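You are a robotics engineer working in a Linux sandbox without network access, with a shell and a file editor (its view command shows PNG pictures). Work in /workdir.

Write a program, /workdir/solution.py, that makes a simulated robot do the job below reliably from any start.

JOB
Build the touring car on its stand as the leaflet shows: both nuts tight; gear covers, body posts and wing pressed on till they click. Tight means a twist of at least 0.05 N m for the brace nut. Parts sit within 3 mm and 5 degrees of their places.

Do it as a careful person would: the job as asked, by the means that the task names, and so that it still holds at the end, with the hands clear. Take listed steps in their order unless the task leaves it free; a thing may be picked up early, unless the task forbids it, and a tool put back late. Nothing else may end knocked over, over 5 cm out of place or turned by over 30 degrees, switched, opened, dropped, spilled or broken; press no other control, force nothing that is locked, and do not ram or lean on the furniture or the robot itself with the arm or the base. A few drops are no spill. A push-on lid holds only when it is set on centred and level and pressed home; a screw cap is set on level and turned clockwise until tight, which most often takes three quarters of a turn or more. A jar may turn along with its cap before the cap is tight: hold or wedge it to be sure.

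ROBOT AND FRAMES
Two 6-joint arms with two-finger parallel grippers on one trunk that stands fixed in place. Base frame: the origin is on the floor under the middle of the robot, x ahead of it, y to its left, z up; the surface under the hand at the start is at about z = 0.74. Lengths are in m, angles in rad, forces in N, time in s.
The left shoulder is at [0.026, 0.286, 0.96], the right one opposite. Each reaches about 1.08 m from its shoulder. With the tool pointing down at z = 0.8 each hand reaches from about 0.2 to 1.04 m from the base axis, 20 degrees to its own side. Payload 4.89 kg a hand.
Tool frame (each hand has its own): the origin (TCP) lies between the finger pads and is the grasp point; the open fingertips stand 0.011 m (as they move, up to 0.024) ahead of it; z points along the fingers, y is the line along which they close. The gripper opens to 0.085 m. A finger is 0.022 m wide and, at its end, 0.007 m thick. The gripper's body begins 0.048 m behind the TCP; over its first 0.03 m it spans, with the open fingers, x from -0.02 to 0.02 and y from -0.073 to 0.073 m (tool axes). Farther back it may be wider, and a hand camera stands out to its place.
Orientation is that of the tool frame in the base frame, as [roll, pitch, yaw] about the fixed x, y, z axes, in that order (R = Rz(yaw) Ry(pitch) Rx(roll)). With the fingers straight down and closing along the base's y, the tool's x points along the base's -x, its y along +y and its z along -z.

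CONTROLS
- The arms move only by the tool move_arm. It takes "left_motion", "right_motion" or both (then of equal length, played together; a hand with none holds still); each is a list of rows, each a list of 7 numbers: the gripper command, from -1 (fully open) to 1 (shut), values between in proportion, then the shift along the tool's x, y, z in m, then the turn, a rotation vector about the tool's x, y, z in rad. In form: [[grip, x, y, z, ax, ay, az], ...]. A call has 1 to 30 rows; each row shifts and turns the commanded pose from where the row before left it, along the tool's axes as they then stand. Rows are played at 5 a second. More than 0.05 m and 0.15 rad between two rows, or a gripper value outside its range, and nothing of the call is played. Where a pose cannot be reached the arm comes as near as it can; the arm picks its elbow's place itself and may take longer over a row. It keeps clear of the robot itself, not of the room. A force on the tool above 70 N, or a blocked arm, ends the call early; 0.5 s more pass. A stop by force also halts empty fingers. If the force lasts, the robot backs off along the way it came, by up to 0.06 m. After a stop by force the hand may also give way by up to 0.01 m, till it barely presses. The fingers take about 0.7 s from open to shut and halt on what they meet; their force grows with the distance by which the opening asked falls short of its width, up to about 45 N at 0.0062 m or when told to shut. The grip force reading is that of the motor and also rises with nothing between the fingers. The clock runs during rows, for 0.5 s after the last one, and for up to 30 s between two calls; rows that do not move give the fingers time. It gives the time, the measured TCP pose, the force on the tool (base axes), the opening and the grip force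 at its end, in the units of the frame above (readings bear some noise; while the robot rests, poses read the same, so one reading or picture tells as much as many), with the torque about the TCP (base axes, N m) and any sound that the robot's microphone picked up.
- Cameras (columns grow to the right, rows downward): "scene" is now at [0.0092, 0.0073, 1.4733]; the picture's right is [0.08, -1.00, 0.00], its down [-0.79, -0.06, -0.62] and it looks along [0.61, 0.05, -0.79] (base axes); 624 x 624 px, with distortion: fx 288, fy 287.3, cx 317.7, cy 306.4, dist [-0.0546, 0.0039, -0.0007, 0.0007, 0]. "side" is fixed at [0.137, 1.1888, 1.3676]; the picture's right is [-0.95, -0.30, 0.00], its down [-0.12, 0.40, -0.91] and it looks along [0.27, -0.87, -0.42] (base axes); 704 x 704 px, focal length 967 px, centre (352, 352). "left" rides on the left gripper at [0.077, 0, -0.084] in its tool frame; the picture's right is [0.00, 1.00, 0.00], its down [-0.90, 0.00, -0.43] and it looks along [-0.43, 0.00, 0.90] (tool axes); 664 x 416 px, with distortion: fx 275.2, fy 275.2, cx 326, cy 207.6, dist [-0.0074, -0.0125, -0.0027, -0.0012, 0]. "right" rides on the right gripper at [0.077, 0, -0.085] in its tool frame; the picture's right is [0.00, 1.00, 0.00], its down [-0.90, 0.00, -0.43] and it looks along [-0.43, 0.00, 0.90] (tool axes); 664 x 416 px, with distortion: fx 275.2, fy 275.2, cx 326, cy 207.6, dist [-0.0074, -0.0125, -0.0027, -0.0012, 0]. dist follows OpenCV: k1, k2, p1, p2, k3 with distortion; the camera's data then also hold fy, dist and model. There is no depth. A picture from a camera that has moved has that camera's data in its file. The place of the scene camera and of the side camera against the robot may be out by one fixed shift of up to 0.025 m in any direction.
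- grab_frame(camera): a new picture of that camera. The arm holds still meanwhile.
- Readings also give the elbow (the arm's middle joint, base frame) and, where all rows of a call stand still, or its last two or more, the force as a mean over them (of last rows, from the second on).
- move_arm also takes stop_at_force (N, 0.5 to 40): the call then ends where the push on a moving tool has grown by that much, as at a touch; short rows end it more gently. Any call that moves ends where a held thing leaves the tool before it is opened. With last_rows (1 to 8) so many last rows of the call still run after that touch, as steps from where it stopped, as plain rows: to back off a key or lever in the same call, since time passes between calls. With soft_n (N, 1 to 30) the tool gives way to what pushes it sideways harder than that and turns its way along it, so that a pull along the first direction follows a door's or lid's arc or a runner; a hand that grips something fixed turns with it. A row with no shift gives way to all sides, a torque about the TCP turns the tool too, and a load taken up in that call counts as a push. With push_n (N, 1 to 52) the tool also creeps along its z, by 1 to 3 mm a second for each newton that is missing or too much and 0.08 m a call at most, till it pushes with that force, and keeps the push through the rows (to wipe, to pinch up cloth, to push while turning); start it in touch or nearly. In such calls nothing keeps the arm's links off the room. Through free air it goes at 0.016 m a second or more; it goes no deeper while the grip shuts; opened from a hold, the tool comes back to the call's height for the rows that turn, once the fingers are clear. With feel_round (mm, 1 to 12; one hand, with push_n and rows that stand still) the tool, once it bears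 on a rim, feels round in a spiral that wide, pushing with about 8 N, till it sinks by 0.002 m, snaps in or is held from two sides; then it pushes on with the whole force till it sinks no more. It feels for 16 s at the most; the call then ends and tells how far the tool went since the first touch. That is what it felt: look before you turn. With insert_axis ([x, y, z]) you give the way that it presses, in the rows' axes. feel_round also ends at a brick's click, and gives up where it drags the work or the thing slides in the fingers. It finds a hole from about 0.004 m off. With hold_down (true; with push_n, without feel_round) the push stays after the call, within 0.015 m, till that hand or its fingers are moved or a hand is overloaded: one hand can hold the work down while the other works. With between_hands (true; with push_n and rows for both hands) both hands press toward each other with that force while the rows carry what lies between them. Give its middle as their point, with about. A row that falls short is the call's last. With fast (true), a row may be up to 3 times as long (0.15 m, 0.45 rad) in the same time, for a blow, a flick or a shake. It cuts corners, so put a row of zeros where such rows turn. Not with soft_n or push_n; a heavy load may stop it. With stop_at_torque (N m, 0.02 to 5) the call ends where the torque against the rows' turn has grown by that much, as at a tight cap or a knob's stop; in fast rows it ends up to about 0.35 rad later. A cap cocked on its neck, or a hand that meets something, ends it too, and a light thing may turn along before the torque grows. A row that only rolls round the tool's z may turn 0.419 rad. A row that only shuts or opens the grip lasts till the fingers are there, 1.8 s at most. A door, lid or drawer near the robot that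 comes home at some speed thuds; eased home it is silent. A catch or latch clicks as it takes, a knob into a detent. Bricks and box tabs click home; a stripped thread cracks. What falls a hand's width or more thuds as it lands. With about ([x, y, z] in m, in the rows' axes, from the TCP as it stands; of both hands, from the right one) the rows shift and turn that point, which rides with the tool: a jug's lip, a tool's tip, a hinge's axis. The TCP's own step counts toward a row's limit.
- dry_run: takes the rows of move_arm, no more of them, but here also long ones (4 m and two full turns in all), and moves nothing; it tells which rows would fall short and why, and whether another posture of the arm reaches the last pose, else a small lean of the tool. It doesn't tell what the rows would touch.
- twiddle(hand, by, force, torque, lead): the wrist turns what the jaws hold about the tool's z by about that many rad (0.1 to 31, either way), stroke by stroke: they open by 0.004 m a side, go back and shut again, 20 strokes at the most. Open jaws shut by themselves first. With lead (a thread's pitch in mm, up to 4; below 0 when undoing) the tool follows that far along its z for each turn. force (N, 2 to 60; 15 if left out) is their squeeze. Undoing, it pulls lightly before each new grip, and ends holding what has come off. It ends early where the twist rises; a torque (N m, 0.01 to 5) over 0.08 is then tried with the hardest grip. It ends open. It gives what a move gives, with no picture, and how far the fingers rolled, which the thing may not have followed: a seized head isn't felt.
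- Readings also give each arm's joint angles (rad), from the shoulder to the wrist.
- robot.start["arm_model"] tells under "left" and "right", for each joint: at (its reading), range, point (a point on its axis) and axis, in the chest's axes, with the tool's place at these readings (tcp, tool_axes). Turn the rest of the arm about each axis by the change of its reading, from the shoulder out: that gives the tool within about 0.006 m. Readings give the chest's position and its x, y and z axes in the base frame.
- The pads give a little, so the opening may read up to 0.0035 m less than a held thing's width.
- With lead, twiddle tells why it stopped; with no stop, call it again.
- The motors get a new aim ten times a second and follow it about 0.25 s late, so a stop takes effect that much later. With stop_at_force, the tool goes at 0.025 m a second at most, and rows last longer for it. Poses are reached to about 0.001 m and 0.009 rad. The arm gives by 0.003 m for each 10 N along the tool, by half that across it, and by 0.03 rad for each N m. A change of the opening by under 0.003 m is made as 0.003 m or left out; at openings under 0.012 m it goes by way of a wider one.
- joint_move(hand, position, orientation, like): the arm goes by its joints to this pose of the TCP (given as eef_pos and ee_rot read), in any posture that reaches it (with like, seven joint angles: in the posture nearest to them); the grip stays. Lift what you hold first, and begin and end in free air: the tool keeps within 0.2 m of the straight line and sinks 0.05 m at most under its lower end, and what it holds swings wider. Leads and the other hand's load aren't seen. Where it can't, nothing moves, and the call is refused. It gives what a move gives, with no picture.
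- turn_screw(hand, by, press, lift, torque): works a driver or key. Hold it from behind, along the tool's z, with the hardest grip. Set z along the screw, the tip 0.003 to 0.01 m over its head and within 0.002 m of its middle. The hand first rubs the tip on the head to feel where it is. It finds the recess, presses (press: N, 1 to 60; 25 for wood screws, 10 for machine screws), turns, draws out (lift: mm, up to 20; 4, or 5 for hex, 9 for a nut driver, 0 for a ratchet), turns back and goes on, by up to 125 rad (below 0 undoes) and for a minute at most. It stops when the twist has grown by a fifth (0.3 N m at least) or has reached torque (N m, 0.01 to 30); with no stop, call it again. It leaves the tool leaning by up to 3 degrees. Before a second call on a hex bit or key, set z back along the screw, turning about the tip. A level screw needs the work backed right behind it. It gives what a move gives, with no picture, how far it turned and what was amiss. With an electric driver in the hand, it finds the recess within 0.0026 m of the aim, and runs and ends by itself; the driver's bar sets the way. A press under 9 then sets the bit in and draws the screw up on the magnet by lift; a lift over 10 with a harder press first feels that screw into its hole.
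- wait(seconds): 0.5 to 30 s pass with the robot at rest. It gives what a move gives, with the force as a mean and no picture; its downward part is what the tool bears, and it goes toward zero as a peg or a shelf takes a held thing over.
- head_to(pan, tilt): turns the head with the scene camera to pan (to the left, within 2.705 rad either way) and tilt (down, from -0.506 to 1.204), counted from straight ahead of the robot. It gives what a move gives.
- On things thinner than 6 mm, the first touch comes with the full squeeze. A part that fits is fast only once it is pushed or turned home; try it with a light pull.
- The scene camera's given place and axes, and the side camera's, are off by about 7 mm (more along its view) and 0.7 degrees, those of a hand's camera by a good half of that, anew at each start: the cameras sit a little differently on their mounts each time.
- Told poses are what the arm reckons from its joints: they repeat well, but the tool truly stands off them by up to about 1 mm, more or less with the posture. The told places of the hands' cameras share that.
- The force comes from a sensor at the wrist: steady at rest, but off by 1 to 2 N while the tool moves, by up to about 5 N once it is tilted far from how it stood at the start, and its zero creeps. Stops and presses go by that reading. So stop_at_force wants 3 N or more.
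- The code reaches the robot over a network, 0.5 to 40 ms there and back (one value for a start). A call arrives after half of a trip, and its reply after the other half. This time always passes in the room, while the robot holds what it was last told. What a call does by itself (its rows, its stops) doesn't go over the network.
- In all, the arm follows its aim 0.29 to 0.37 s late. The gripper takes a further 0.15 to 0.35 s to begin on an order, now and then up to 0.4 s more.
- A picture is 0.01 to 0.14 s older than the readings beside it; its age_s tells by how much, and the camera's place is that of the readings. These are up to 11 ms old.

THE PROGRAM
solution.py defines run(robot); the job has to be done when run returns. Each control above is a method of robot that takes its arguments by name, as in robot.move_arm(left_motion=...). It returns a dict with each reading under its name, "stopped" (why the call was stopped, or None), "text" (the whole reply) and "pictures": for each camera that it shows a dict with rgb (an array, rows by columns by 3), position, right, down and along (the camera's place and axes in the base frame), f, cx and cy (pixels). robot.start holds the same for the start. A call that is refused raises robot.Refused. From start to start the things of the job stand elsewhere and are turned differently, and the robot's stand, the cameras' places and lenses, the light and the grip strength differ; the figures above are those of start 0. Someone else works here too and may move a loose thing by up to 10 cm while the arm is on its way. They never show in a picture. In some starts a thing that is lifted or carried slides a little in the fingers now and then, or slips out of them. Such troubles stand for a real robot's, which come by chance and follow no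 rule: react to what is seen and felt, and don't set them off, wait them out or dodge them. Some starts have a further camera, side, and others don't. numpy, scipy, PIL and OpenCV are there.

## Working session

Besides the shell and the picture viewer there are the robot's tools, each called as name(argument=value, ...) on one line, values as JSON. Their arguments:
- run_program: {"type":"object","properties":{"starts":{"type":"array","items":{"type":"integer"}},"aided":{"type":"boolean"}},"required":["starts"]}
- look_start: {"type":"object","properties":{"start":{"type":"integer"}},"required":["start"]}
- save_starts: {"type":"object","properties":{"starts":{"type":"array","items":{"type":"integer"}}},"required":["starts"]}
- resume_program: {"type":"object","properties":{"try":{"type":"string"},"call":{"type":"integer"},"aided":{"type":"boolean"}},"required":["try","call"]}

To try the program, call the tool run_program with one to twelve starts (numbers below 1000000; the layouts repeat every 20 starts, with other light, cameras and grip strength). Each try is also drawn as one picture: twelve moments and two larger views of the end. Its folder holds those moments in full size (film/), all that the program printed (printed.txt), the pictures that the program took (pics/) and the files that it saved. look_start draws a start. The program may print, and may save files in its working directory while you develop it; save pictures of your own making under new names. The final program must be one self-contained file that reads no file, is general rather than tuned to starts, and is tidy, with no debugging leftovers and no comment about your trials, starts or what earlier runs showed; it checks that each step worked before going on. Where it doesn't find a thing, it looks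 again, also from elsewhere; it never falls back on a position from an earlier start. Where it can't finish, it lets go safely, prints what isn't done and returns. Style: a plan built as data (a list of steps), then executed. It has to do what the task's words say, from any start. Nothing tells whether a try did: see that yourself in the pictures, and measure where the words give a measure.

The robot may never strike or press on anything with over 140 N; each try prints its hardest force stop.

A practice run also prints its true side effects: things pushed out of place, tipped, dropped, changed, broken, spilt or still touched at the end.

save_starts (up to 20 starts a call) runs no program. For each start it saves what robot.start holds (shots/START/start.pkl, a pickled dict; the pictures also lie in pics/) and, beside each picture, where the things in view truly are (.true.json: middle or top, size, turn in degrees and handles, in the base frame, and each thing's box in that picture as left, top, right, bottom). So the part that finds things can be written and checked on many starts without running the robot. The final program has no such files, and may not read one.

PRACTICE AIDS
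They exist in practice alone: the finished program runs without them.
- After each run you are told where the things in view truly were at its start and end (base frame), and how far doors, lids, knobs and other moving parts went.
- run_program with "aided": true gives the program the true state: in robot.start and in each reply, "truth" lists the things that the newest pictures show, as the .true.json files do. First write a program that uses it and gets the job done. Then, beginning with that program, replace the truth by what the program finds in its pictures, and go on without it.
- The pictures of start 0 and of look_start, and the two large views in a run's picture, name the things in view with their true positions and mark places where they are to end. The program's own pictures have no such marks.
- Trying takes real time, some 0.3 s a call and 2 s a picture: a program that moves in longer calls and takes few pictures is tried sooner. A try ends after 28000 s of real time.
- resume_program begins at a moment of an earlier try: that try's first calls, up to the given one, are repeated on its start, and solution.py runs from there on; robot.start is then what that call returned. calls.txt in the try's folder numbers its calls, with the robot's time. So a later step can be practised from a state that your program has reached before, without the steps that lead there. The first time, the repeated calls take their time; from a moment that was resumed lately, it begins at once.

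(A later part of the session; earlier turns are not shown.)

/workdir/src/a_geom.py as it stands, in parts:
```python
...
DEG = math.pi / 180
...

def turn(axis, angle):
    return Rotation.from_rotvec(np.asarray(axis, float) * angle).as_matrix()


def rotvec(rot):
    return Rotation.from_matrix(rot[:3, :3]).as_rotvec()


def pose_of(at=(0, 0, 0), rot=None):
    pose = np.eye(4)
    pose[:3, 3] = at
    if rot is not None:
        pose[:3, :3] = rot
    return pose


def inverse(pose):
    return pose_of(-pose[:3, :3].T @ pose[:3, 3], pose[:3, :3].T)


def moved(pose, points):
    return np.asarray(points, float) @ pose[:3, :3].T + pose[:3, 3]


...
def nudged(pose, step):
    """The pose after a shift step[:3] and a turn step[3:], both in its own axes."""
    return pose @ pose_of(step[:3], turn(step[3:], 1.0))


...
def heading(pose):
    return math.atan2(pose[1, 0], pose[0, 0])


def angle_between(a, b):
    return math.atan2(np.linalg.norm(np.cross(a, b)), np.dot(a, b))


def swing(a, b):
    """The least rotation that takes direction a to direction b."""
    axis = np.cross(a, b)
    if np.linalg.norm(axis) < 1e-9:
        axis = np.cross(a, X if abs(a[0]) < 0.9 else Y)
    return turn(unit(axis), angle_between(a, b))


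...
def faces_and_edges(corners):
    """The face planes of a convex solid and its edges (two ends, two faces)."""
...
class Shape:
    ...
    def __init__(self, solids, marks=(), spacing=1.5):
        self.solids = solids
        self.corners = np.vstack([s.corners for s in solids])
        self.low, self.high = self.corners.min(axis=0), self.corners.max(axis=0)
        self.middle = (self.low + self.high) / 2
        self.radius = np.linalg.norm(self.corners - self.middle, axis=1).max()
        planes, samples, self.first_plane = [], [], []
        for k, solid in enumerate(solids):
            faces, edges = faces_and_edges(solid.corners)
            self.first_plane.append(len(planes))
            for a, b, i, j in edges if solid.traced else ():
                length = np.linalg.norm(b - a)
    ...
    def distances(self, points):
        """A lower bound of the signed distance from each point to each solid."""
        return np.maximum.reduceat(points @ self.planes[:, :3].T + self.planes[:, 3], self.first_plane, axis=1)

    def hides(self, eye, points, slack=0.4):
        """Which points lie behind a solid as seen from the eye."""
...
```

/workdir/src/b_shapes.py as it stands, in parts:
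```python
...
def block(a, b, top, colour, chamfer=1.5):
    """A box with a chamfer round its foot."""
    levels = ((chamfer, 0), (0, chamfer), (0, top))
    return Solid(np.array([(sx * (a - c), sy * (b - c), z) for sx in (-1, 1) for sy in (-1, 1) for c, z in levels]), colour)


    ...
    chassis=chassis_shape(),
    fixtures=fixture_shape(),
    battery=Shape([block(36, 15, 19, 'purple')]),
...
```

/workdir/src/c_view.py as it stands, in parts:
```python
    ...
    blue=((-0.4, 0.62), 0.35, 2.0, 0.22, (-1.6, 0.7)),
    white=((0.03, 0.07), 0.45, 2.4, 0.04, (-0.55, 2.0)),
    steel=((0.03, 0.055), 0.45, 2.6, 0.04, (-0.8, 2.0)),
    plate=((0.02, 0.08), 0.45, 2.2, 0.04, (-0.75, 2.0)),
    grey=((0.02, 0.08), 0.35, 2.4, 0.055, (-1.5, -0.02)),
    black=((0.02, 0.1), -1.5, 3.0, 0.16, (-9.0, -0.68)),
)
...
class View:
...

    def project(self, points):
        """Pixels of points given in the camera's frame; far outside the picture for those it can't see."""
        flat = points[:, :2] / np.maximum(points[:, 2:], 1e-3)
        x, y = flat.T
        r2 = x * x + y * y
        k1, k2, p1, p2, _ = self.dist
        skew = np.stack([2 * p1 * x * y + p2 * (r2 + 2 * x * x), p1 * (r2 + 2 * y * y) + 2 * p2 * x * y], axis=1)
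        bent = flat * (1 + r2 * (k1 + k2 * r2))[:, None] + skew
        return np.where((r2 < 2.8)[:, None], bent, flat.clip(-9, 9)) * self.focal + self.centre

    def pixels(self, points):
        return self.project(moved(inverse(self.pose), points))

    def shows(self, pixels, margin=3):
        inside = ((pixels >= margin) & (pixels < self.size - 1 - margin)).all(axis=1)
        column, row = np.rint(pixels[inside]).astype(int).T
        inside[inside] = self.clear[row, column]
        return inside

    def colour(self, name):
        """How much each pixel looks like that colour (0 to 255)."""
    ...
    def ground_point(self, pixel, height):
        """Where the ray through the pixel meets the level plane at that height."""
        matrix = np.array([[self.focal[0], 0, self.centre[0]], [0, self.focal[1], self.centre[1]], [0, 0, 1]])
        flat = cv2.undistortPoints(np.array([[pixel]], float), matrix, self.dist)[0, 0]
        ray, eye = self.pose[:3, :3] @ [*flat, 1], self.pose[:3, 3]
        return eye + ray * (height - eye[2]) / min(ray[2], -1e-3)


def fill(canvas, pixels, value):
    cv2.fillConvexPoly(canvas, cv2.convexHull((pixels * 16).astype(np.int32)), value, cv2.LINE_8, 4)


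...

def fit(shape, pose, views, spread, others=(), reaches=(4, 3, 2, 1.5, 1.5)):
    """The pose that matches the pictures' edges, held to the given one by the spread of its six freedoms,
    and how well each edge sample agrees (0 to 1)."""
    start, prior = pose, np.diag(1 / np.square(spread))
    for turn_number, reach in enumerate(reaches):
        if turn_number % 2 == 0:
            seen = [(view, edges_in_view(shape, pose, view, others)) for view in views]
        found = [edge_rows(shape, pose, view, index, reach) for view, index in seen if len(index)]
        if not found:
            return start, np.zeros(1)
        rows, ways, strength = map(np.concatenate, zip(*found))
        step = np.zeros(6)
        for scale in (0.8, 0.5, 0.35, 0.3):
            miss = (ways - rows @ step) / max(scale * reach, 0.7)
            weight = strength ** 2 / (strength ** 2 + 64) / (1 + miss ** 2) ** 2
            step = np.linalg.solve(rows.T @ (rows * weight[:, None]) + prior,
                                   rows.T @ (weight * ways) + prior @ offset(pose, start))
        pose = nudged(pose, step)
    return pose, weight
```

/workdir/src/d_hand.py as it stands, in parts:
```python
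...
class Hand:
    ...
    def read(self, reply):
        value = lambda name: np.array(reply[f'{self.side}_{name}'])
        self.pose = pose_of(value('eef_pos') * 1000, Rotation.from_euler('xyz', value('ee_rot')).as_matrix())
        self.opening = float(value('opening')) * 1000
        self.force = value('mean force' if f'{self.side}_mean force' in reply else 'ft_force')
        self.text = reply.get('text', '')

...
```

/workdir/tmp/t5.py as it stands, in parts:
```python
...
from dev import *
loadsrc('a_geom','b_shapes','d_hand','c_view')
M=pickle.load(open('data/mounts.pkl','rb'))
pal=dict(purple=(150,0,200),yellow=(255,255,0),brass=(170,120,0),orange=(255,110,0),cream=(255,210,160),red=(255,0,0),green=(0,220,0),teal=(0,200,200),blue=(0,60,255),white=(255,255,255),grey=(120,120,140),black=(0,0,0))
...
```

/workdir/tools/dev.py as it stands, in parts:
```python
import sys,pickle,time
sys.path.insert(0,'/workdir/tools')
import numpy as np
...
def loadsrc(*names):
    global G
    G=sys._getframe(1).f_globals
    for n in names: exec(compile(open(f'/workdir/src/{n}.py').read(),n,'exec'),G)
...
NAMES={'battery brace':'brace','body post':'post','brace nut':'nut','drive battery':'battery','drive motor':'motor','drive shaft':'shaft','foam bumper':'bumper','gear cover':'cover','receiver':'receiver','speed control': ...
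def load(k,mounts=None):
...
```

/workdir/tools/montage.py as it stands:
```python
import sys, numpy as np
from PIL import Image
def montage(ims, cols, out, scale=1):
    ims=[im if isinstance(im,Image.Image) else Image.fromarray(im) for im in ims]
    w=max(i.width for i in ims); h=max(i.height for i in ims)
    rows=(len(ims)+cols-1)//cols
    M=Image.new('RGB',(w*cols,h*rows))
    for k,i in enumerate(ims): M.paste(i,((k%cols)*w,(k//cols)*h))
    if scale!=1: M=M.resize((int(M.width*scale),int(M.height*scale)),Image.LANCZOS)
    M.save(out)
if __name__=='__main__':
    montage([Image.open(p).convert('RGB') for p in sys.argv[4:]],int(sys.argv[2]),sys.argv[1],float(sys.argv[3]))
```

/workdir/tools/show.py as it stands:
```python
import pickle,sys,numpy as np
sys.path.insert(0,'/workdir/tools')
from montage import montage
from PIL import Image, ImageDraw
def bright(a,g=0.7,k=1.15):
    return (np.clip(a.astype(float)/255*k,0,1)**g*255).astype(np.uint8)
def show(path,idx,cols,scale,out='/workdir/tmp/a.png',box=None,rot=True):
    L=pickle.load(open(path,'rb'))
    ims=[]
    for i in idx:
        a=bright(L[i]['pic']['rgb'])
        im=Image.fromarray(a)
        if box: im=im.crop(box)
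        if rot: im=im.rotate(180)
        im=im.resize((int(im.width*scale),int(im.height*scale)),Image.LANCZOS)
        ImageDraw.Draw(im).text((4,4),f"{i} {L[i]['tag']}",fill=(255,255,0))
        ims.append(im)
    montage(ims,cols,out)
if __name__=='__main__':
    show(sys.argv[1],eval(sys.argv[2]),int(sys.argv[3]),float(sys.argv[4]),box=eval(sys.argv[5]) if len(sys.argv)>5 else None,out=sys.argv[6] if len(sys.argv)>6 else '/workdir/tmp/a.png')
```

View /workdir/tmp/a.png

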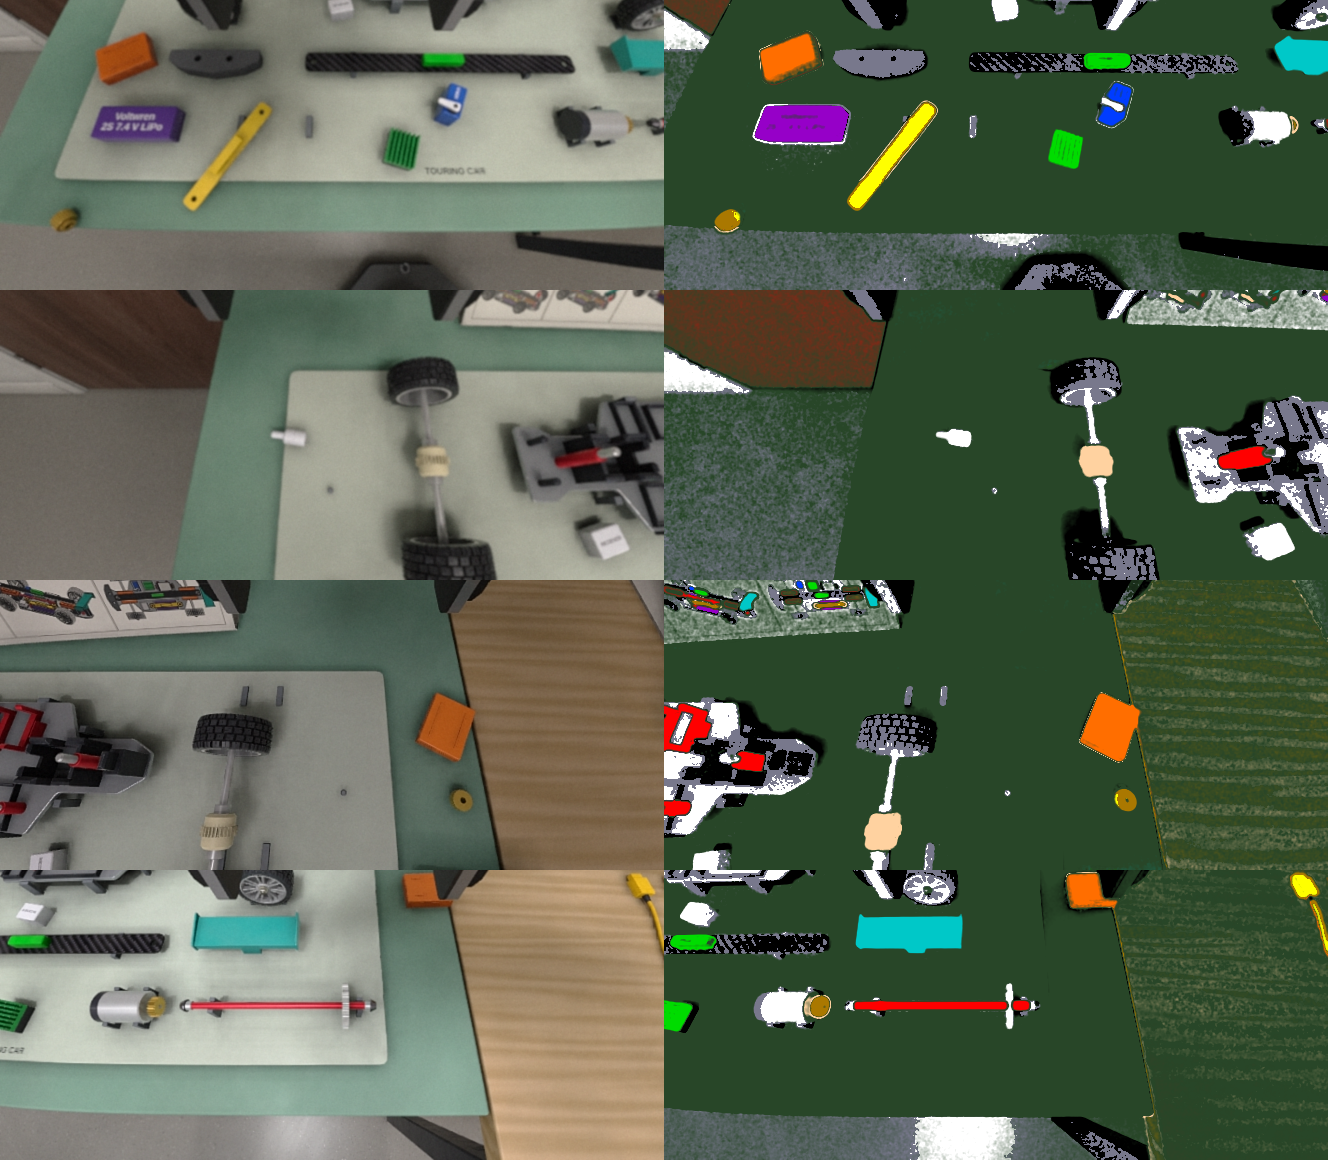

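```bash
cd /workdir; sed -i "s/    black=((0.02, 0.1), -1.5, 3.0, 0.16, (-9.0, -0.68)),/    black=((0.025, 0.1), 0.1, 3.0, 0.12, (-9.0, -0.45)),/" src/c_view.py
cat > src/c_kinds.py <<'E'
@dataclass(eq=False)
class Kind:
    """A sort of part. key is the colour it is noticed by; spin is the axis it is round about, if any;
    twin says that a half turn about its z leaves it the same."""
    name: str
    key: str
    spin: np.ndarray = None
    twin: bool = False

    def __post_init__(self):
        self.shape = SHAPES[self.name]
        hulls = [ConvexHull(s.corners) for s in self.shape.solids]
        keyed = np.array([h.area * (s.colour == self.key) for h, s in zip(hulls, self.shape.solids)])
        self.key_point = np.average(self.shape.centres, axis=0, weights=keyed)
        self.key_area = keyed.sum() / 4
        self.mass_point = np.average(self.shape.centres, axis=0, weights=[h.volume for h in hulls])
        self.colours = sorted({s.colour for s in self.shape.solids})
        self.ups = self.resting_ways()

    def resting_ways(self):
        """The directions that can point up while the part lies still, upright first."""
        planes = faces_and_edges(self.shape.corners)[0]
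        ups = [Z]
        for plane in planes:
            under = self.mass_point - plane[:3] * (plane[:3] @ self.mass_point + plane[3])
            foot = self.shape.corners[self.shape.corners @ plane[:3] + plane[3] > -0.3]
            wide = all(((foot - under) @ swing(Z, plane[:3]) @ (math.cos(a), math.sin(a), 0)).max() > 0.4
                       for a in np.arange(24) * 15 * DEG)
            if wide and all(self.apart(-plane[:3], up) > 12 * DEG for up in ups):
                ups.append(-plane[:3])
        return ups

    def apart(self, a, b):
        """The angle between two directions of the part, as far as its symmetry tells them apart."""
        if self.spin is not None:
            return abs(angle_between(a, self.spin) - angle_between(b, self.spin))
        return min(angle_between(a, b * flip) for flip in ([1, 1, 1], [-1, -1, 1])[:1 + self.twin])

    def resting(self, up, yaw, place):
        """The pose in which the part lies with its key point over the place."""
        rot = turn(Z, yaw) @ swing(up, Z)
        x, y, _ = rot @ self.key_point
        return pose_of(place - np.array([x, y, (self.shape.corners @ up).min()]), rot)


KINDS = {kind.name: kind for kind in (
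    Kind('axle', 'cream', spin=Y, twin=True), Kind('deck', 'green', twin=True), Kind('shaft', 'red', spin=X),
    Kind('battery', 'purple', twin=True), Kind('wing', 'teal'), Kind('cover', 'orange', twin=True),
    Kind('brace', 'yellow', twin=True), Kind('servo', 'blue'), Kind('control', 'green', twin=True),
    Kind('motor', 'steel', spin=X), Kind('bumper', 'grey'), Kind('nut', 'brass', spin=Z),
    Kind('receiver', 'white', twin=True), Kind('post', 'white', spin=Z))}
E
cat > src/e_find.py <<'E'
# ---------------------------------------------------------------------------
# Finding parts by their colours
# ---------------------------------------------------------------------------

def covered(view, things, height):
    """The pixels taken by the fingers and by those solids of the things that stand higher than the height."""
    canvas = np.zeros(view.clear.shape, np.uint8)
    for shape, pose in things:
        corners = moved(pose, shape.corners)
        local = moved(inverse(view.pose), corners)
        pixels = view.project(local)
        for span in shape.spans:
            if corners[span, 2].max() > height and local[span, 2].min() > 5:
                fill(canvas, pixels[span], 1)
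    return (cv2.dilate(canvas, np.ones((5, 5), np.uint8)) > 0) | ~view.clear


class Likeness:
    """Scores poses of a shape by painting it into views: the overlap of its colours with those seen (0 to 1)."""

    def __init__(self, shape, views, things, height):
        self.shape = shape
        colours = sorted({s.colour for s in shape.solids})
        self.labels = [1 + colours.index(s.colour) for s in shape.solids]
        self.views = []
        for view in views:
            maps = np.stack([view.colour(c) for c in colours[:1] + colours])
            maps[0] = maps.max(axis=0)
            hidden = covered(view, things, height)
            maps[0, hidden], maps[1:, hidden] = 0, 90
            self.views.append((view, inverse(view.pose), maps))

    def __call__(self, pose):
        matched, total = 0, 1e-9
        for view, to_camera, maps in self.views:
            local = to_camera @ pose
            pixels = view.project(moved(local, self.shape.corners))
            depths = np.linalg.norm(moved(local, self.shape.centres), axis=1)
            ring = int(np.clip(1000 / depths.mean(), 3, 8))
            low, high = (pixels.min(axis=0) - ring).astype(int), (pixels.max(axis=0) + ring + 2).astype(int)
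            if (high - low).max() > 1500:
                return 0
            canvas = np.zeros((high - low)[::-1], np.uint8)
            for k in np.argsort(-depths):
                fill(canvas, pixels[self.shape.spans[k]] - low, self.labels[k])
            area = cv2.countNonZero(canvas)
            (x0, y0), (x1, y1) = np.maximum(low, 0), np.minimum(high, view.size)
            gained = spilt = inside = 0
            if x1 > x0 and y1 > y0:
                canvas = canvas[y0 - low[1]:y1 - low[1], x0 - low[0]:x1 - low[0]]
                around = cv2.dilate(canvas, np.ones((2 * ring + 1,) * 2, np.uint8)) > 0
                sums = [seen[(canvas == label) & around].sum() / 255 for label, seen in enumerate(maps[:, y0:y1, x0:x1])]
                spilt, gained, inside = sums[0], sum(sums[1:]), cv2.countNonZero(canvas)
            weight = depths.mean() ** 2
            matched += weight * (gained + 0.35 * (area - inside))
            total += weight * (area + spilt)
        return matched / total

    def climb(self, pose, steps=(4, 2, 1), freedoms=range(6)):
        """The best pose nearby, and its score."""
        pivot = pose_of(self.shape.middle)
        squares = np.square(self.shape.high - self.shape.low)
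        levers = np.r_[1, 1, 1, np.sqrt(squares.sum() - squares) / 3 + 4]
        best = self(pose)
        for step in steps:
            for _ in range(5):
                before = best
                for freedom in freedoms:
                    for sign in (1, -1):
                        trial = nudged(pose @ pivot, sign * step * np.eye(6)[freedom] / levers) @ inverse(pivot)
                        if (score := self(trial)) > best:
                            pose, best = trial, score
                            break
                if best < before + 0.003:
                    break
        return pose, best


def blobs(kind, view, things, height):
    """Places at that height where the view shows a patch of the part's key colour, of about its size."""
    mask = (view.colour(kind.key) > 110) & ~covered(view, things, height - 5)
    mask = cv2.morphologyEx(mask.astype(np.uint8), cv2.MORPH_OPEN, np.ones((3, 3), np.uint8))
    _, _, stats, centres = cv2.connectedComponentsWithStats(mask)
    found = []
    for count, centre in zip(stats[1:, cv2.CC_STAT_AREA], centres[1:]):
        if count > 12:
            place = view.ground_point(centre, height)
            ray = moved(inverse(view.pose), place)
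            share = count * ray[2] ** 3 / np.linalg.norm(ray) / view.focal.prod() / kind.key_area
            if 0.15 < share < 3.5:
                found.append((abs(math.log(share)), place, view, centre))
    return found


def best_views(views, place, things, count):
    """Up to so many views that show the place well, from different sides."""
    rays = {}
    for view in views:
        eye = view.pose[:3, 3]
        around = place + 9 * np.vstack([np.eye(3), -np.eye(3)[:2]])
        seen = view.shows(view.pixels(around))
        for shape, pose in things:
            seen &= ~shape.hides(moved(inverse(pose), eye), moved(inverse(pose), around), slack=12)
        if seen.sum() > 1:
            rays[view] = (place - eye, seen.mean())
    chosen = []

    def worth(view):
        ray, seen = rays[view]
        novel = min([angle_between(ray, rays[other][0]) for other in chosen] + [0.5])
        return seen ** 2 * (0.2 + novel) / np.linalg.norm(ray) ** 2

    while len(chosen) < min(count, len(rays)):
        chosen.append(max((view for view in rays if view not in chosen), key=worth))
    return chosen


def recognise(kind, views, things, guesses):
    """The guess that matches best once it is refined, as (score, pose)."""
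    height = moved(guesses[0], kind.shape.middle)[2]
    likeness = Likeness(kind.shape, views, things, height)
    ranked = sorted(((likeness(pose), n) for n, pose in enumerate(guesses)), reverse=True)
    starts = []
    for score, n in ranked:
        pose = guesses[n]
        if score > max(0.15, 0.6 * ranked[0][0]) and len(starts) < 5 and all(
                misfit(kind, pose, other)[1] > 40 * DEG for other in starts):
            starts.append(pose)
    climbed = sorted((likeness.climb(pose, (4, 2))[::-1] for pose in starts), key=lambda pair: -pair[0])
    results = [(0, guesses[0])]
    for rough, pose in climbed:
        if rough > max(0.3, climbed[0][0] - 0.12):
            pose, agreement = fit(kind.shape, likeness.climb(pose, (1,))[0], views, (3, 3, 3, .15, .15, .15), things)
            upright = kind.apart(pose[2, :3], Z) < 40 * DEG
            results.append((0.5 * (likeness(pose) + agreement.mean()) + 0.015 * upright, pose))
    return max(results, key=lambda pair: pair[0])


def alike(kind, pose, other):
    """The pose, turned within the part's symmetry to come nearest to the other."""
    options = [pose, pose @ pose_of(rot=turn(Z, math.pi))][:1 + kind.twin]
    if kind.spin is not None:
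        options = [pose_of(p[:3, 3], swing(other[:3, :3] @ kind.spin, p[:3, :3] @ kind.spin) @ other[:3, :3]) for p in options]
    return max(options, key=lambda p: np.sum(p[:3, :3] * other[:3, :3]))


def misfit(kind, pose, other):
    """How far apart two poses of a part are: the distance of its middles and the angle."""
    pose = alike(kind, pose, other)
    return (np.linalg.norm(moved(pose, kind.shape.middle) - moved(other, kind.shape.middle)),
            np.linalg.norm(rotvec(inverse(other) @ pose)))


def search(kind, views, things, ground, allowed, count=1):
    """The likeliest poses of a part as (score, pose), best first. ground(place) is the height it would lie at."""
    rise = kind.key_point[2] - kind.shape.low[2]
    seeds = [seed for view in views for seed in blobs(kind, view, things, ground(None) + rise) if allowed(seed[1])]
    tried, results = [], []
    for _, place, view, pixel in sorted(seeds, key=lambda s: s[0] + np.linalg.norm(s[1] - s[2].pose[:3, 3]) / 150):
        if len(tried) > count + 7 or any(np.linalg.norm((place - p)[:2]) < 12 for p in tried):
            continue
        if any(score > 0.5 and kind.shape.distances(moved(inverse(pose), place[None])).min() < 12 for score, pose in results):
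            continue
        tried.append(place)
        level, guesses = ground(place), []
        for up in kind.ups:
            spot = view.ground_point(pixel, level + (kind.key_point - kind.shape.corners).dot(up).max())
            round_top = kind.spin is not None and abs(kind.spin @ up) > 0.99
            yaws = np.arange(0, 1 if round_top else 180 if kind.twin and up[2] > 0.99 else 360, 15) * DEG
            guesses += [kind.resting(up, yaw, [spot[0], spot[1], level]) for yaw in yaws]
        chosen = best_views(views, place, things, 3)
        if chosen:
            results.append(recognise(kind, chosen, things, guesses))
    distinct = []
    for score, pose in sorted(results, key=lambda pair: -pair[0]):
        if all(misfit(kind, pose, other)[0] > 10 for _, other in distinct):
            distinct.append((score, pose))
    return distinct
E
python3 - <<'E'
s=open('/workdir/src/a_geom.py').read()
s=s.replace('''        self.low, self.high =''','''        ends = np.cumsum([0] + [len(s.corners) for s in solids])
        self.spans = [slice(a, b) for a, b in zip(ends, ends[1:])]
        self.low, self.high =''')
s=s.replace('''def turn(axis, angle):
    return Rotation.from_rotvec(np.asarray(axis, float) * angle).as_matrix()''','''def turn(axis, angle):
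    return cv2.Rodrigues(np.asarray(axis, float) * angle)[0]''')
open('/workdir/src/a_geom.py','w').write(s)
E
cat > tmp/t6.py <<'E'
import sys; sys.path.insert(0,'/workdir/tools')
from dev import *
loadsrc('a_geom','b_shapes','c_kinds','d_hand','c_view','e_find')
M=pickle.load(open('data/mounts.pkl','rb'))
if len(sys.argv)==1:
    for k in KINDS.values(): print(k.name,[u.round(2).tolist() for u in k.ups],round(k.key_area))
R={}
for k in eval(sys.argv[1]) if len(sys.argv)>1 else [0]:
    D,hands,V=load(k,M); car=pose_of(D['C'],turn(Z,-90*DEG)); V=[v for v in V if v.tag=='survey']
    things=[(SHAPES['chassis'],M[k]['leftcar']),(SHAPES['fixtures'],car)]
    def ground(p):
        if p is None: return 748
        x,y,_=moved(inverse(car),p); return 748 if abs(x)<352 and -245<y<92 else 740
    def allowed(p):
        x,y,_=moved(inverse(car),p); return abs(x)<470 and -300<y<(125 if abs(x)<170 else 200)
    t0=time.time(); line=f'{k}: '; R[k]=[]
    for kind in KINDS.values():
        n=2 if kind.name in('axle','cover','nut','post') else 1
        t=time.time(); res=search(kind,V,things,ground,allowed,n); line+=f'{kind.name[:4]}'
        if len(res)<n: line+=' MISSING'
        for sc,p in res[:n]:
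            things.append((kind.shape,p)); R[k].append((kind.name,p,sc)); c=moved(p,kind.shape.middle)
            tr=[t for t in D['things'] if NAMES[t['name']]==kind.name]; line+=f' {sc:.2f}'.replace('0.','.')
            if tr:
                t_=min(tr,key=lambda t:np.linalg.norm(np.array(t['centre'])*1e3-c)); e=np.linalg.norm(np.array(t_['centre'])*1e3-c)
                tilt=angle_between(p[:3,2],Z)/DEG; bad=e>2.5 and not(kind.name=='post' and e>100)
                if kind.spin is None or kind.spin[2]: bad|= e<100 and abs(tilt-t_['tilt'])>6
                if kind.spin is None: bad|=abs((heading(p)/DEG-t_['yaw']+(90 if kind.twin else 180))%(180 if kind.twin else 360)-(90 if kind.twin else 180))>5
                if bad: line+=f'!!(e{e:.1f} tilt{tilt:.0f}/{t_["tilt"]} yaw{heading(p)/DEG:.0f}/{t_["yaw"]:.0f})'
        if len(res)>n and res[n][0]>0: line+=f'/{res[n][0]:.2f}'.replace('0.','.')
        line+=' '
    print(line,f'{time.time()-t0:.0f}s',flush=True)
    pickle.dump(R[k],open(f'data/found{k}.pkl','wb'))
E
OMP_NUM_THREADS=1 python3 tmp/t6.py
```

```text
axle [[0.0, 0.0, 1.0], [-0.0, 1.0, -0.0], [0.0, -1.0, 0.0]] 1002
deck [[0.0, 0.0, 1.0], [-0.0, 0.86, -0.51], [-0.0, -0.0, -1.0]] 450
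shaft [[0.0, 0.0, 1.0], [1.0, -0.0, -0.0], [-1.0, -0.0, 0.0]] 718
battery [[0.0, 0.0, 1.0], [-0.0, 1.0, -0.0], [-1.0, 0.0, 0.0], [0.0, 0.0, -1.0]] 2003
wing [[0.0, 0.0, 1.0], [-1.0, -0.0, -0.0], [-0.0, 1.0, 0.0], [0.0, 0.42, 0.91], [0.22, -0.0, -0.98], [1.0, -0.0, 0.0], [0.0, -1.0, 0.0], [-0.0, -0.42, 0.91], [-0.77, 0.0, 0.63]] 2806
cover [[0.0, 0.0, 1.0], [1.0, -0.0, -0.0], [-0.0, 1.0, -0.0], [0.0, 0.0, -1.0]] 2292
brace [[0.0, 0.0, 1.0], [-0.0, 0.94, -0.35], [-0.0, -0.0, -1.0]] 1314
servo [[0.0, 0.0, 1.0], [0.0, -0.24, -0.97], [-1.0, 0.0, 0.0], [0.97, -0.0, 0.24], [0.47, 0.88, -0.0], [0.0, 1.0, 0.0], [-0.0, -1.0, 0.0]] 874
control [[0.0, 0.0, 1.0], [-0.0, 1.0, -0.0], [-1.0, 0.0, 0.0], [0.0, 0.0, -1.0]] 726
motor [[0.0, 0.0, 1.0], [1.0, 0.0, -0.0], [-1.0, -0.0, 0.0]] 1135
bumper [[0.0, 0.0, 1.0], [-1.0, 0.0, 0.0], [0.99, -0.13, -0.0], [0.99, 0.13, 0.0], [0.0, 0.0, -1.0]] 1875
nut [[0.0, 0.0, 1.0], [-0.7, 0.09, 0.71], [0.99, 0.13, 0.0], [0.0, 0.0, -1.0]] 289
receiver [[0.0, 0.0, 1.0], [-0.0, 1.0, -0.0], [-1.0, 0.0, 0.0], [0.0, 0.0, -1.0]] 607
post [[0.0, 0.0, 1.0], [0.61, 0.79, -0.0], [-0.0, 0.0, -1.0]] 333
0: axle .54 .51 deck .61!!(e3.1 tilt1/0 yaw90/-90)/.23 shaf .58 batt .62!!(e1.5 tilt6/0 yaw90/-90) wing .70 cove .74 .58!!(e3.1 tilt18/0 yaw117/-62) brac .56 serv .62 cont .53!!(e2.9 tilt14/0 yaw73/163) moto .57/.43 bump .72/.31 nut .62 .53!!(e6.5 tilt36/0 yaw-27/-15) rece .61!!(e5.5 tilt37/0 yaw15/-167)/.42 post .66!!(e2.1 tilt84/90 yaw-179/172) .57/.29  42s
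```

```bash
cd /workdir; python3 - <<'E'
s=open('src/c_view.py').read()
s=s.replace('''def fit(shape, pose, views, spread, others=(), reaches=(4, 3, 2, 1.5, 1.5)):
    """The pose that matches the pictures' edges, held to the given one by the spread of its six freedoms,
    and how well each edge sample agrees (0 to 1)."""
    start, prior = pose, np.diag(1 / np.square(spread))
''','''def fit(shape, pose, views, spread, others=(), axes=np.eye(3), reaches=(4, 3, 2, 1.5, 1.5)):
    """The pose that matches the pictures' edges, and how well each edge sample agrees (0 to 1).
    spread says how far the shape's middle may shift along the axes and turn about them."""
    to_axes = axes.T @ pose[:3, :3]
    stiffness = np.block([[to_axes, to_axes @ np.cross(np.eye(3), shape.middle).T], [np.zeros((3, 3)), to_axes]])
    stiffness /= np.array(spread)[:, None]
    start, prior = pose, stiffness.T @ stiffness
''')
a=s.index('    def project(self'); b=s.index('    def pixels(self')
s=s[:a]+'''    def project(self, points):
        """Pixels of points given in the camera's frame; far outside the picture for those it can't see."""
        flat = (points[:, :2] / np.maximum(points[:, 2:], 1e-3)).clip(-9, 9)
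        k1, k2, p1, p2, _ = self.dist
        r2 = np.minimum(np.square(flat).sum(axis=1, keepdims=True), 2.8)
        skew = np.array([p2, p1])
        return (flat * (1 + r2 * (k1 + k2 * r2) + 2 * flat @ skew[:, None]) + r2 * skew) * self.focal + self.centre

'''+s[b:]
open('src/c_view.py','w').write(s)

s=open('src/e_find.py').read()
a=s.index('class Likeness'); b=s.index('def blobs')
s=s[:a]+'''class Likeness:
    """Scores poses of a shape by painting it into views: the overlap of its colours with those seen (0 to 1)."""

    def __init__(self, shape, views, things, height):
        self.shape = shape
        colours = sorted({s.colour for s in shape.solids})
        self.labels = [1 + colours.index(s.colour) for s in shape.solids]
        self.views = []
        for view in views:
            hidden = covered(view, things, height)
            maps = [np.where(hidden, np.uint8(90), view.colour(c)) for c in colours]
            self.views.append((view, inverse(view.pose), [np.where(hidden, 0, np.max(maps, axis=0))] + maps))

    def __call__(self, pose):
        matched, total = 0, 1e-9
        for view, to_camera, maps in self.views:
            local = to_camera @ pose
            pixels = view.project(moved(local, self.shape.corners))
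            depths = np.square(moved(local, self.shape.centres)).sum(axis=1)
            ring = min(8, max(3, int(1000 / math.sqrt(depths[0]))))
            left, top, width, height = cv2.boundingRect(pixels.astype(np.float32))
            if max(width, height) > 1500:
                return 0
            left, top, width, height = left - ring, top - ring, width + 2 * ring, height + 2 * ring
            pixels = ((pixels - (left, top)) * 16).astype(np.int32)
            canvas = np.zeros((height, width), np.uint8)
            for k in np.argsort(-depths):
                cv2.fillConvexPoly(canvas, cv2.convexHull(pixels[self.shape.spans[k]]), self.labels[k], cv2.LINE_8, 4)
            area = cv2.countNonZero(canvas)
            canvas = canvas[max(0, -top):max(0, view.size[1] - top), max(0, -left):max(0, view.size[0] - left)]
            sums, inside = [0], 0
            if canvas.size:
                window = np.s_[max(0, top):top + height, max(0, left):left + width]
                around = cv2.dilate(canvas, np.ones((2 * ring + 1,) * 2, np.uint8))
                masks = [cv2.bitwise_and(around, ~cv2.compare(canvas, 0, cv2.CMP_GT))]
                masks += [cv2.compare(canvas, label, cv2.CMP_EQ) for label in range(1, len(maps))]
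                sums = [cv2.mean(seen[window], mask)[0] * cv2.countNonZero(mask) / 255 for seen, mask in zip(maps, masks)]
                inside = cv2.countNonZero(canvas)
            matched += depths[0] * (sum(sums[1:]) + 0.35 * (area - inside))
            total += depths[0] * (area + sums[0])
        return matched / total

    def climb(self, pose, steps, freedoms):
        """The best pose nearby, as (score, pose). Freedoms 0 to 2 are shifts and 3 to 5 turns, in level axes."""
        long = pose[:3, np.argmax((self.shape.high - self.shape.low) * np.hypot(pose[0, :3], pose[1, :3]))]
        frame = pose_of(moved(pose, self.shape.middle), turn(Z, math.atan2(long[1], long[0])))
        riding = inverse(frame) @ pose
        squares = np.square(np.ptp(moved(riding, self.shape.corners), axis=0))
        moves = np.diag(1 / np.r_[1, 1, 1, np.sqrt(squares.sum() - squares) / 3 + 4])
        best = self(pose)
        for step in steps:
            for _ in range(5):
                before = best
                for freedom in freedoms:
                    for _ in range(2):
                        trial = nudged(frame, step * moves[freedom])
                        if (score := self(trial @ riding)) > best:
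                            frame, best = trial, score
                            break
                        moves[freedom] *= -1
                if best < before + 0.004:
                    break
        return best, frame @ riding


'''+s[b:]
a=s.index('def recognise'); b=s.index('def alike')
s=s[:a]+'''def recognise(kind, views, things, guesses):
    """The guess that matches best once it is refined, as (score, pose). The part is taken to lie flat
    unless a tilt matches clearly better."""
    likeness = Likeness(kind.shape, views, things, moved(guesses[0], kind.shape.middle)[2])
    ranked = sorted(((likeness(pose), pose) for pose in guesses), key=lambda pair: -pair[0])
    starts = []
    for score, pose in ranked:
        if score > max(0.15, 0.65 * ranked[0][0]) and len(starts) < 7 and all(
                misfit(kind, pose, other)[1] > 40 * DEG for other in starts):
            starts.append(pose)
    flat = sorted((likeness.climb(pose, (3, 1.5), (0, 1, 2, 5)) for pose in starts), key=lambda pair: -pair[0])
    flat = [pose for score, pose in flat[:4] if score > max(0.3, flat[0][0] - 0.12)]
    tilted = [likeness.climb(pose, (3, 1.5), range(6))[1] for pose in flat[:2]]
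    results = [(0, guesses[0])]
    for pose, tilt, bonus in [(p, 1e-4, 0.02) for p in flat] + [(p, 0.15, 0) for p in flat[:2] + tilted]:
        pose, agreement = fit(kind.shape, pose, views, (3, 3, 3, tilt, tilt, 0.15), things)
        bonus += 0.015 * (kind.apart(pose[2, :3], Z) < 40 * DEG)
        results.append((0.5 * (likeness(pose) + agreement.mean()) + bonus, pose))
    return max(results, key=lambda pair: pair[0])


'''+s[b:]
open('src/e_find.py','w').write(s)
E
OMP_NUM_THREADS=1 python3 -m cProfile -s cumtime tmp/t6.py "[0]" | head -40 | cut -c1-400
```

```text
0: axle .55 .51 deck .64!!(e3.0 tilt0/0 yaw90/-90) shaf .60 batt .65 wing .71 cove .74 .68 brac .53!!(e7.5 tilt169/12 yaw-36/144) serv .62 cont .59!!(e3.2 tilt7/0 yaw163/163) moto .59/.45 bump .73/.33 nut .65 .52!!(e2.7 tilt90/0 yaw-83/-15) rece .66/.41 post .67 .59/.31  66s
         10523777 function calls (10497647 primitive calls) in 71.966 seconds

   Ordered by: cumulative time

   ncalls  tottime  percall  cumtime  percall filename:lineno(function)
    534/1    0.012    0.000   71.969   71.969 {built-in method builtins.exec}
        1    0.003    0.003   71.969   71.969 t6.py:1(<module>)
       14    0.023    0.002   65.885    4.706 e_find:158(search)
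       51    0.023    0.000   59.717    1.171 e_find:122(recognise)
    16040    4.404    0.000   34.539    0.002 e_find:31(__call__)
    87459    0.108    0.000   28.994    0.000 {built-in method builtins.sorted}
      386    0.369    0.001   27.651    0.072 e_find:60(climb)
      362    0.002    0.000   21.203    0.059 e_find:132(<genexpr>)
      286    0.661    0.002   20.983    0.073 c_view:142(fit)
   111920   14.751    0.000   14.751    0.000 {compare}
     2340    0.774    0.000    8.988    0.004 c_view:120(edges_in_view)
     3875    0.617    0.000    8.962    0.002 c_view:131(edge_rows)
     3305    0.026    0.000    7.679    0.002 e_find:126(<genexpr>)
    66016    4.265    0.000    6.038    0.000 c_view:55(project)
    41346    3.383    0.000    5.925    0.000 a_geom:178(hides)
        1    0.001    0.001    5.572    5.572 dev.py:9(loadsrc)
     3875    1.468    0.000    5.413    0.001 c_view:102(find_edges)
     1584    0.010    0.000    3.969    0.003 {built-in method builtins.all}
    10690    0.110    0.000    3.813    0.000 a_geom:71(swing)
    47757    0.234    0.000    3.356    0.000 {built-in method builtins.sum}
   199683    3.297    0.000    3.297    0.000 {countNonZero}
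      168    0.057    0.000    3.259    0.019 e_find:83(blobs)
    28963    1.039    0.000    3.217    0.000 numeric.py:1556(cross)
       72    0.009    0.000    3.159    0.044 __init__.py:1(<module>)
    15500    0.700    0.000    3.122    0.000 c_view:108(<genexpr>)
   402636    3.046    0.000    3.046    0.000 {method 'reduce' of 'numpy.ufunc' objects}
        1    0.000    0.000    2.822    2.822 c_kinds:1(<module>)
       14    0.021    0.002    2.820    0.201 c_kinds:10(__post_init__)
       14    0.034    0.002    2.791    0.199 c_kinds:20(resting_ways)
     6865    0.187    0.000    2.588    0.000 c_kinds:27(<genexpr>)
   192566    2.285    0.000    2.407    0.000 a_geom:44(moved)
      397    0.736    0.002    2.274    0.006 c_view:72(colour)
    97031    0.931    0.000    2.245    0.000 _linalg.py:2623(norm)
    11625    2.216    0.000    2.216    0.000 {remap}
```

```bash
cd /workdir; python3 - <<'E'
s=open('src/c_view.py').read()
s=s.replace('''    white=((0.03, 0.07), 0.45, 2.4, 0.04, (-0.55, 2.0)),
    steel=((0.03, 0.055), 0.45, 2.6, 0.04, (-0.8, 2.0)),
    plate=((0.02, 0.08), 0.45, 2.2, 0.04, (-0.75, 2.0)),
''','''    white=((0.03, 0.065), 0.45, 2.5, 0.04, (-0.7, 2.0)),
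''')
open('src/c_view.py','w').write(s)
s=open('src/b_shapes.py').read()
s=s.replace("'steel'","'white'").replace("'plate'","'white'")
open('src/b_shapes.py','w').write(s)
s=open('src/c_kinds.py').read()
s=s.replace("'steel'","'white'").replace('''        self.colours = sorted({s.colour for s in self.shape.solids})
''','')
a=s.index('        planes = faces_and'); b=s.index('            if wide and')
s=s[:a]+'''        around = np.array([np.cos(np.arange(24) * 15 * DEG), np.sin(np.arange(24) * 15 * DEG), np.zeros(24)])
        ups = [Z]
        for plane in faces_and_edges(self.shape.corners)[0]:
            foot = self.shape.corners[self.shape.corners @ plane[:3] + plane[3] > -0.3]
            wide = ((foot - self.mass_point) @ swing(Z, plane[:3]) @ around).max(axis=0).min() > 0.4
'''+s[b:]
open('src/c_kinds.py','w').write(s)

s=open('src/e_find.py').read()
a=s.index('class Likeness'); b=s.index('    def climb')
s=s[:a]+'''class Likeness:
    """Scores poses of a shape near a place by painting it into views: the overlap of its colours with those
    seen (0 to 1). Channel 0 of the maps holds any of its colours, the other three one each."""

    def __init__(self, shape, views, things, place, grain=1.1):
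        self.shape = shape
        colours = sorted({s.colour for s in shape.solids})
        self.paints = [(255, *(255 * (c == s.colour) for c in colours)) for s in shape.solids]
        self.views = []
        for view in views:
            maps = np.dstack([view.colour(c) for c in (colours * 4)[:4]])[..., [3, 0, 1, 2]].copy()
            maps[..., 0] = maps.max(axis=2)
            maps[covered(view, things, place[2])] = (0, 90, 90, 90)
            detail = view.focal[0] / np.linalg.norm(view.pose[:3, 3] - place)
            scale = min(1, 1 / (detail * grain))
            maps = cv2.resize(maps, None, fx=scale, fy=scale, interpolation=cv2.INTER_AREA)
            self.views.append((view, inverse(view.pose), maps, scale, (detail * scale) ** -2))

    def __call__(self, pose, count=None):
        matched, total = 0, 1e-9
        for view, to_camera, maps, scale, weight in self.views[:count]:
            local = to_camera @ pose
            pixels = (view.project(moved(local, self.shape.corners)) + 0.5) * scale - 0.5
            left, top, width, height = cv2.boundingRect(pixels.astype(np.float32)) + np.array([-3, -3, 6, 6])
            if max(width, height) > 1000:
                return 0
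            pixels = ((pixels - (left, top)) * 16).astype(np.int32)
            canvas = np.zeros((height, width, 4), np.uint8)
            for k in np.argsort(-np.square(moved(local, self.shape.centres)).sum(axis=1)):
                cv2.fillConvexPoly(canvas, cv2.convexHull(pixels[self.shape.spans[k]]), self.paints[k], cv2.LINE_8, 4)
            area = cv2.sumElems(canvas)[0]
            seen = maps[max(0, top):max(0, top + height), max(0, left):max(0, left + width)]
            canvas = canvas[max(0, -top):, max(0, -left):][:seen.shape[0], :seen.shape[1]]
            sums, inside, spilt = [0], 0, 0
            if seen.size:
                sums, inside = cv2.sumElems(seen & canvas), cv2.sumElems(canvas)[0]
                spilt = cv2.sumElems(seen[..., 0] & cv2.dilate(canvas[..., 0], RING))[0] - sums[0]
            matched += weight * (sum(sums[1:]) + 0.35 * (area - inside))
            total += weight * (area + spilt)
        return matched / total

'''+s[b:]
s=s.replace('''def covered(''','''RING = np.ones((7, 7), np.uint8)


def covered(''')
s=s.replace('''Likeness(kind.shape, views, things, moved(guesses[0], kind.shape.middle)[2])
    ranked = sorted(((likeness(pose), pose)''','''Likeness(kind.shape, views, things, moved(guesses[0], kind.shape.middle))
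    ranked = sorted(((likeness(pose, 2), pose)''')
s=s.replace('''        if len(tried) > count + 7 or any(np.linalg.norm((place - p)[:2]) < 12 for p in tried):
            continue
''','''        if len(tried) > count + 7 or sum(score > 0.53 for score, _ in results) >= count:
            break
        if any(np.linalg.norm((place - p)[:2]) < 12 for p in tried):
            continue
''')
s=s.replace('''        results.append((0.5 * (likeness(pose) + agreement.mean()) + bonus, pose))''','''        results.append((0.5 * (likeness(pose) + agreement.mean()) + bonus, pose))''').replace('bonus += 0.015 *','bonus += 0.025 *')
open('src/e_find.py','w').write(s)
s=open('tmp/t6.py').read()
s=s.replace("line+=f'!!(e{e:.1f} ","line+=f'!!(e{(c-np.array(t_[\"centre\"])*1e3).round().astype(int)} ").replace("bad=e>2.5","bad=e>3.5").replace(">6",">9")
open('tmp/t6.py','w').write(s)
E
(OMP_NUM_THREADS=1 python3 tmp/t6.py "range(0,10)" > tmp/o1.txt &  OMP_NUM_THREADS=1 python3 tmp/t6.py "range(10,20)" > tmp/o2.txt; wait); cat tmp/o1.txt tmp/o2.txt
```

```text
0: axle .55 .52 deck .65 shaf .61 batt .65 wing .72 cove .75 .69 brac .50!!(e[ 0  1 -7] tilt169/12 yaw-36/144) serv .63 cont .60 moto .59/.27 bump .73 nut .64 .52!!(e[ 0 -1  2] tilt90/0 yaw-83/-15) rece .67 post .67 .58  26s
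1: axle .57 .55 deck .77 shaf .62 batt .74 wing .71 cove .76 .64!!(e[-2  1  1] tilt171/9 yaw-178/-178) brac .62!!(e[-1  4 -6] tilt162/35 yaw174/174) serv .68 cont .65 moto .61 bump .85 nut .60!!(e[-1  0  1] tilt101/0 yaw121/-18) .50!!(e[ 1 -1  1] tilt90/0 yaw-58/50) rece .76 post .69 .66  23s
2: axle .54 .49 deck .71 shaf .64 batt .74 wing .73 cove .79 .77 brac .69 serv .59 cont .62!!(e[ 2 -1 -3] tilt22/0 yaw81/-98) moto .59 bump .74 nut .60!!(e[ 0 -2  0] tilt45/0 yaw139/162) .58 rece .70/.25 post .69 .65  24s
3: axle .58 .54 deck .71 shaf .67 batt .73 wing .74 cove .75 .69 brac .74 serv .60 cont .63 moto .67 bump .68 nut .62 .54!!(e[ 0 -1  2] tilt90/0 yaw-58/-82) rece .69 post .71 .59  23s
4: axle .52 .50 deck .71 shaf .58 batt .76 wing .72 cove .77 .69 brac .58!!(e[ 1  1 -8] tilt168/0 yaw-90/-90) serv .61 cont .59 moto .60 bump .74 nut .59!!(e[0 1 4] tilt180/0 yaw-179/123) .59!!(e[1 0 3] tilt90/0 yaw-104/110) rece .69 post .71 .64  22s
5: axle .53 .52 deck .67 shaf .56 batt .82 wing .73 cove .73 .71 brac .67 serv .59 cont .61 moto .61 bump .79/.45 nut .73 .60!!(e[-2  2  3] tilt98/0 yaw-29/-95) rece .66 post .67 .67  22s
6: axle .55 .54 deck .80 shaf .66 batt .75 wing .72 cove .80 .79 brac .60!!(e[ 1 -2 -8] tilt180/0 yaw-90/-90) serv .65 cont .62!!(e[ 1 -2 -2] tilt0/0 yaw124/-146) moto .67 bump .82 nut .76 .53!!(e[ 0 -4  7] tilt45/0 yaw71/-22) rece .76 post .73 .66  19s
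7: axle .51 .49 deck .70 shaf .61 batt .81 wing .73 cove .72 .69 brac .62 serv .61 cont .61 moto .59 bump .78/.30 nut .73 .58!!(e[-1  0  2] tilt90/0 yaw180/-22) rece .69 post .66 .64  20s
8: axle .59 .56 deck .70 shaf .64 batt .83 wing .76 cove .77 .73 brac .69 serv .61 cont .66 moto .64 bump .82 nut .63!!(e[-1  0  3] tilt90/0 yaw-72/-108) .56!!(e[ 0 -1  1] tilt90/0 yaw124/-36) rece .73 post .75 .73  22s
9: axle .57 .56 deck .71 shaf .61 batt .70 wing .77 cove .74 .73 brac .66 serv .63 cont .63!!(e[ 0 -1 -1] tilt10/0 yaw63/-116) moto .63 bump .74 nut .63 .59!!(e[-1 -1  3] tilt90/0 yaw102/-22) rece .72 post .70 .67  22s
10: axle .54 .52 deck .75 shaf .66 batt .87 wing .69 cove .76 .75 brac .71 serv .69 cont .59!!(e[-1 -2 -3] tilt22/0 yaw79/82) moto .66 bump .80 nut .58!!(e[0 1 3] tilt90/0 yaw-111/50) .51!!(e[ 1 -2  0] tilt90/0 yaw-48/147) rece .76 post .71 .69  22s
11: axle .55 .50 deck .74 shaf .58 batt .79 wing .66 cove .78 .72 brac .75 serv .67 cont .63!!(e[-1  0 -6] tilt0/0 yaw88/-91) moto .62 bump .79 nut .61!!(e[-1  0  0] tilt90/0 yaw-8/-25) .60!!(e[0 0 2] tilt45/0 yaw-138/-102) rece .75 post .69 .65  23s
12: axle .51 .49 deck .69 shaf .65 batt .79 wing .74 cove .78 .78 brac .71 serv .64 cont .64 moto .65 bump .74 nut .60!!(e[ 0 -2  3] tilt90/0 yaw176/-43) .51!!(e[ 1 -1  0] tilt90/0 yaw-55/161) rece .73 post .67 .62  24s
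13: axle .48 .46 deck .65 shaf .62 batt .72!!(e[ 0  3 -3] tilt0/0 yaw90/-90) wing .71 cove .75 .69 brac .55 serv .65 cont .64!!(e[ 0  1 -3] tilt17/0 yaw7/7) moto .60 bump .72/.25 nut .56!!(e[ 0  0 -1] tilt45/180 yaw-85/173) .53!!(e[1 0 4] tilt119/0 yaw159/-7) rece .65!!(e[-1 -1  2] tilt180/0 yaw-22/157) post .69 .60  23s
14: axle .51 .48 deck .71 shaf .61 batt .83 wing .73 cove .74 .73 brac .74!!(e[ 1  2 -8] tilt175/4 yaw-74/106) serv .68 cont .69 moto .67/.30 bump .80 nut .61!!(e[0 3 3] tilt103/0 yaw-66/-143) .58!!(e[-2  0  2] tilt90/0 yaw52/2) rece .74 post .70 .64  23s
15: axle .52 .50 deck .75 shaf .61 batt .82 wing .72 cove .75 .75 brac .62!!(e[ 0 -1 -8] tilt171/0 yaw-90/-90) serv .65 cont .65!!(e[ 0 -1 -1] tilt9/0 yaw87/87) moto .65 bump .85/.41 nut .77 .63!!(e[-2 -1  4] tilt180/0 yaw-149/-56) rece .69 post .72 .65  19s
16: axle .59 .50 deck .76 shaf .63 batt .84 wing .67 cove .81 .44!!(e[ 8  3 -8] tilt0/12 yaw100/-165) brac .74 serv .71 cont .64 moto .64 bump .85/.43 nut .77 .75 rece .72 post .70 .68  23s
17: axle .49 .48 deck .67 shaf .60 batt .86 wing .70 cove .76 .75 brac .63!!(e[ 1  2 -4] tilt5/6 yaw66/-114) serv .64 cont .59 moto .58 bump .76/.26 nut .72 .59!!(e[0 0 3] tilt90/0 yaw-12/32) rece .72 post .66 .66  19s
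18: axle .51 .50 deck .67 shaf .55 batt .81 wing .67 cove .75 .74 brac .77 serv .63 cont .59!!(e[ 2  0 -3] tilt19/0 yaw86/-90) moto .58 bump .82 nut .74 .50!!(e[-1 -1  3] tilt90/0 yaw97/-128) rece .66 post .67 .65  20s
19: axle .55 .50 deck .73 shaf .62 batt .81 wing .77 cove .81 .77 brac .76 serv .64 cont .63 moto .62 bump .78/.44 nut .56!!(e[-1  2  6] tilt59/0 yaw93/-27) .51!!(e[0 0 0] tilt90/0 yaw-46/-169) rece .78 post .71 .65  21s
```

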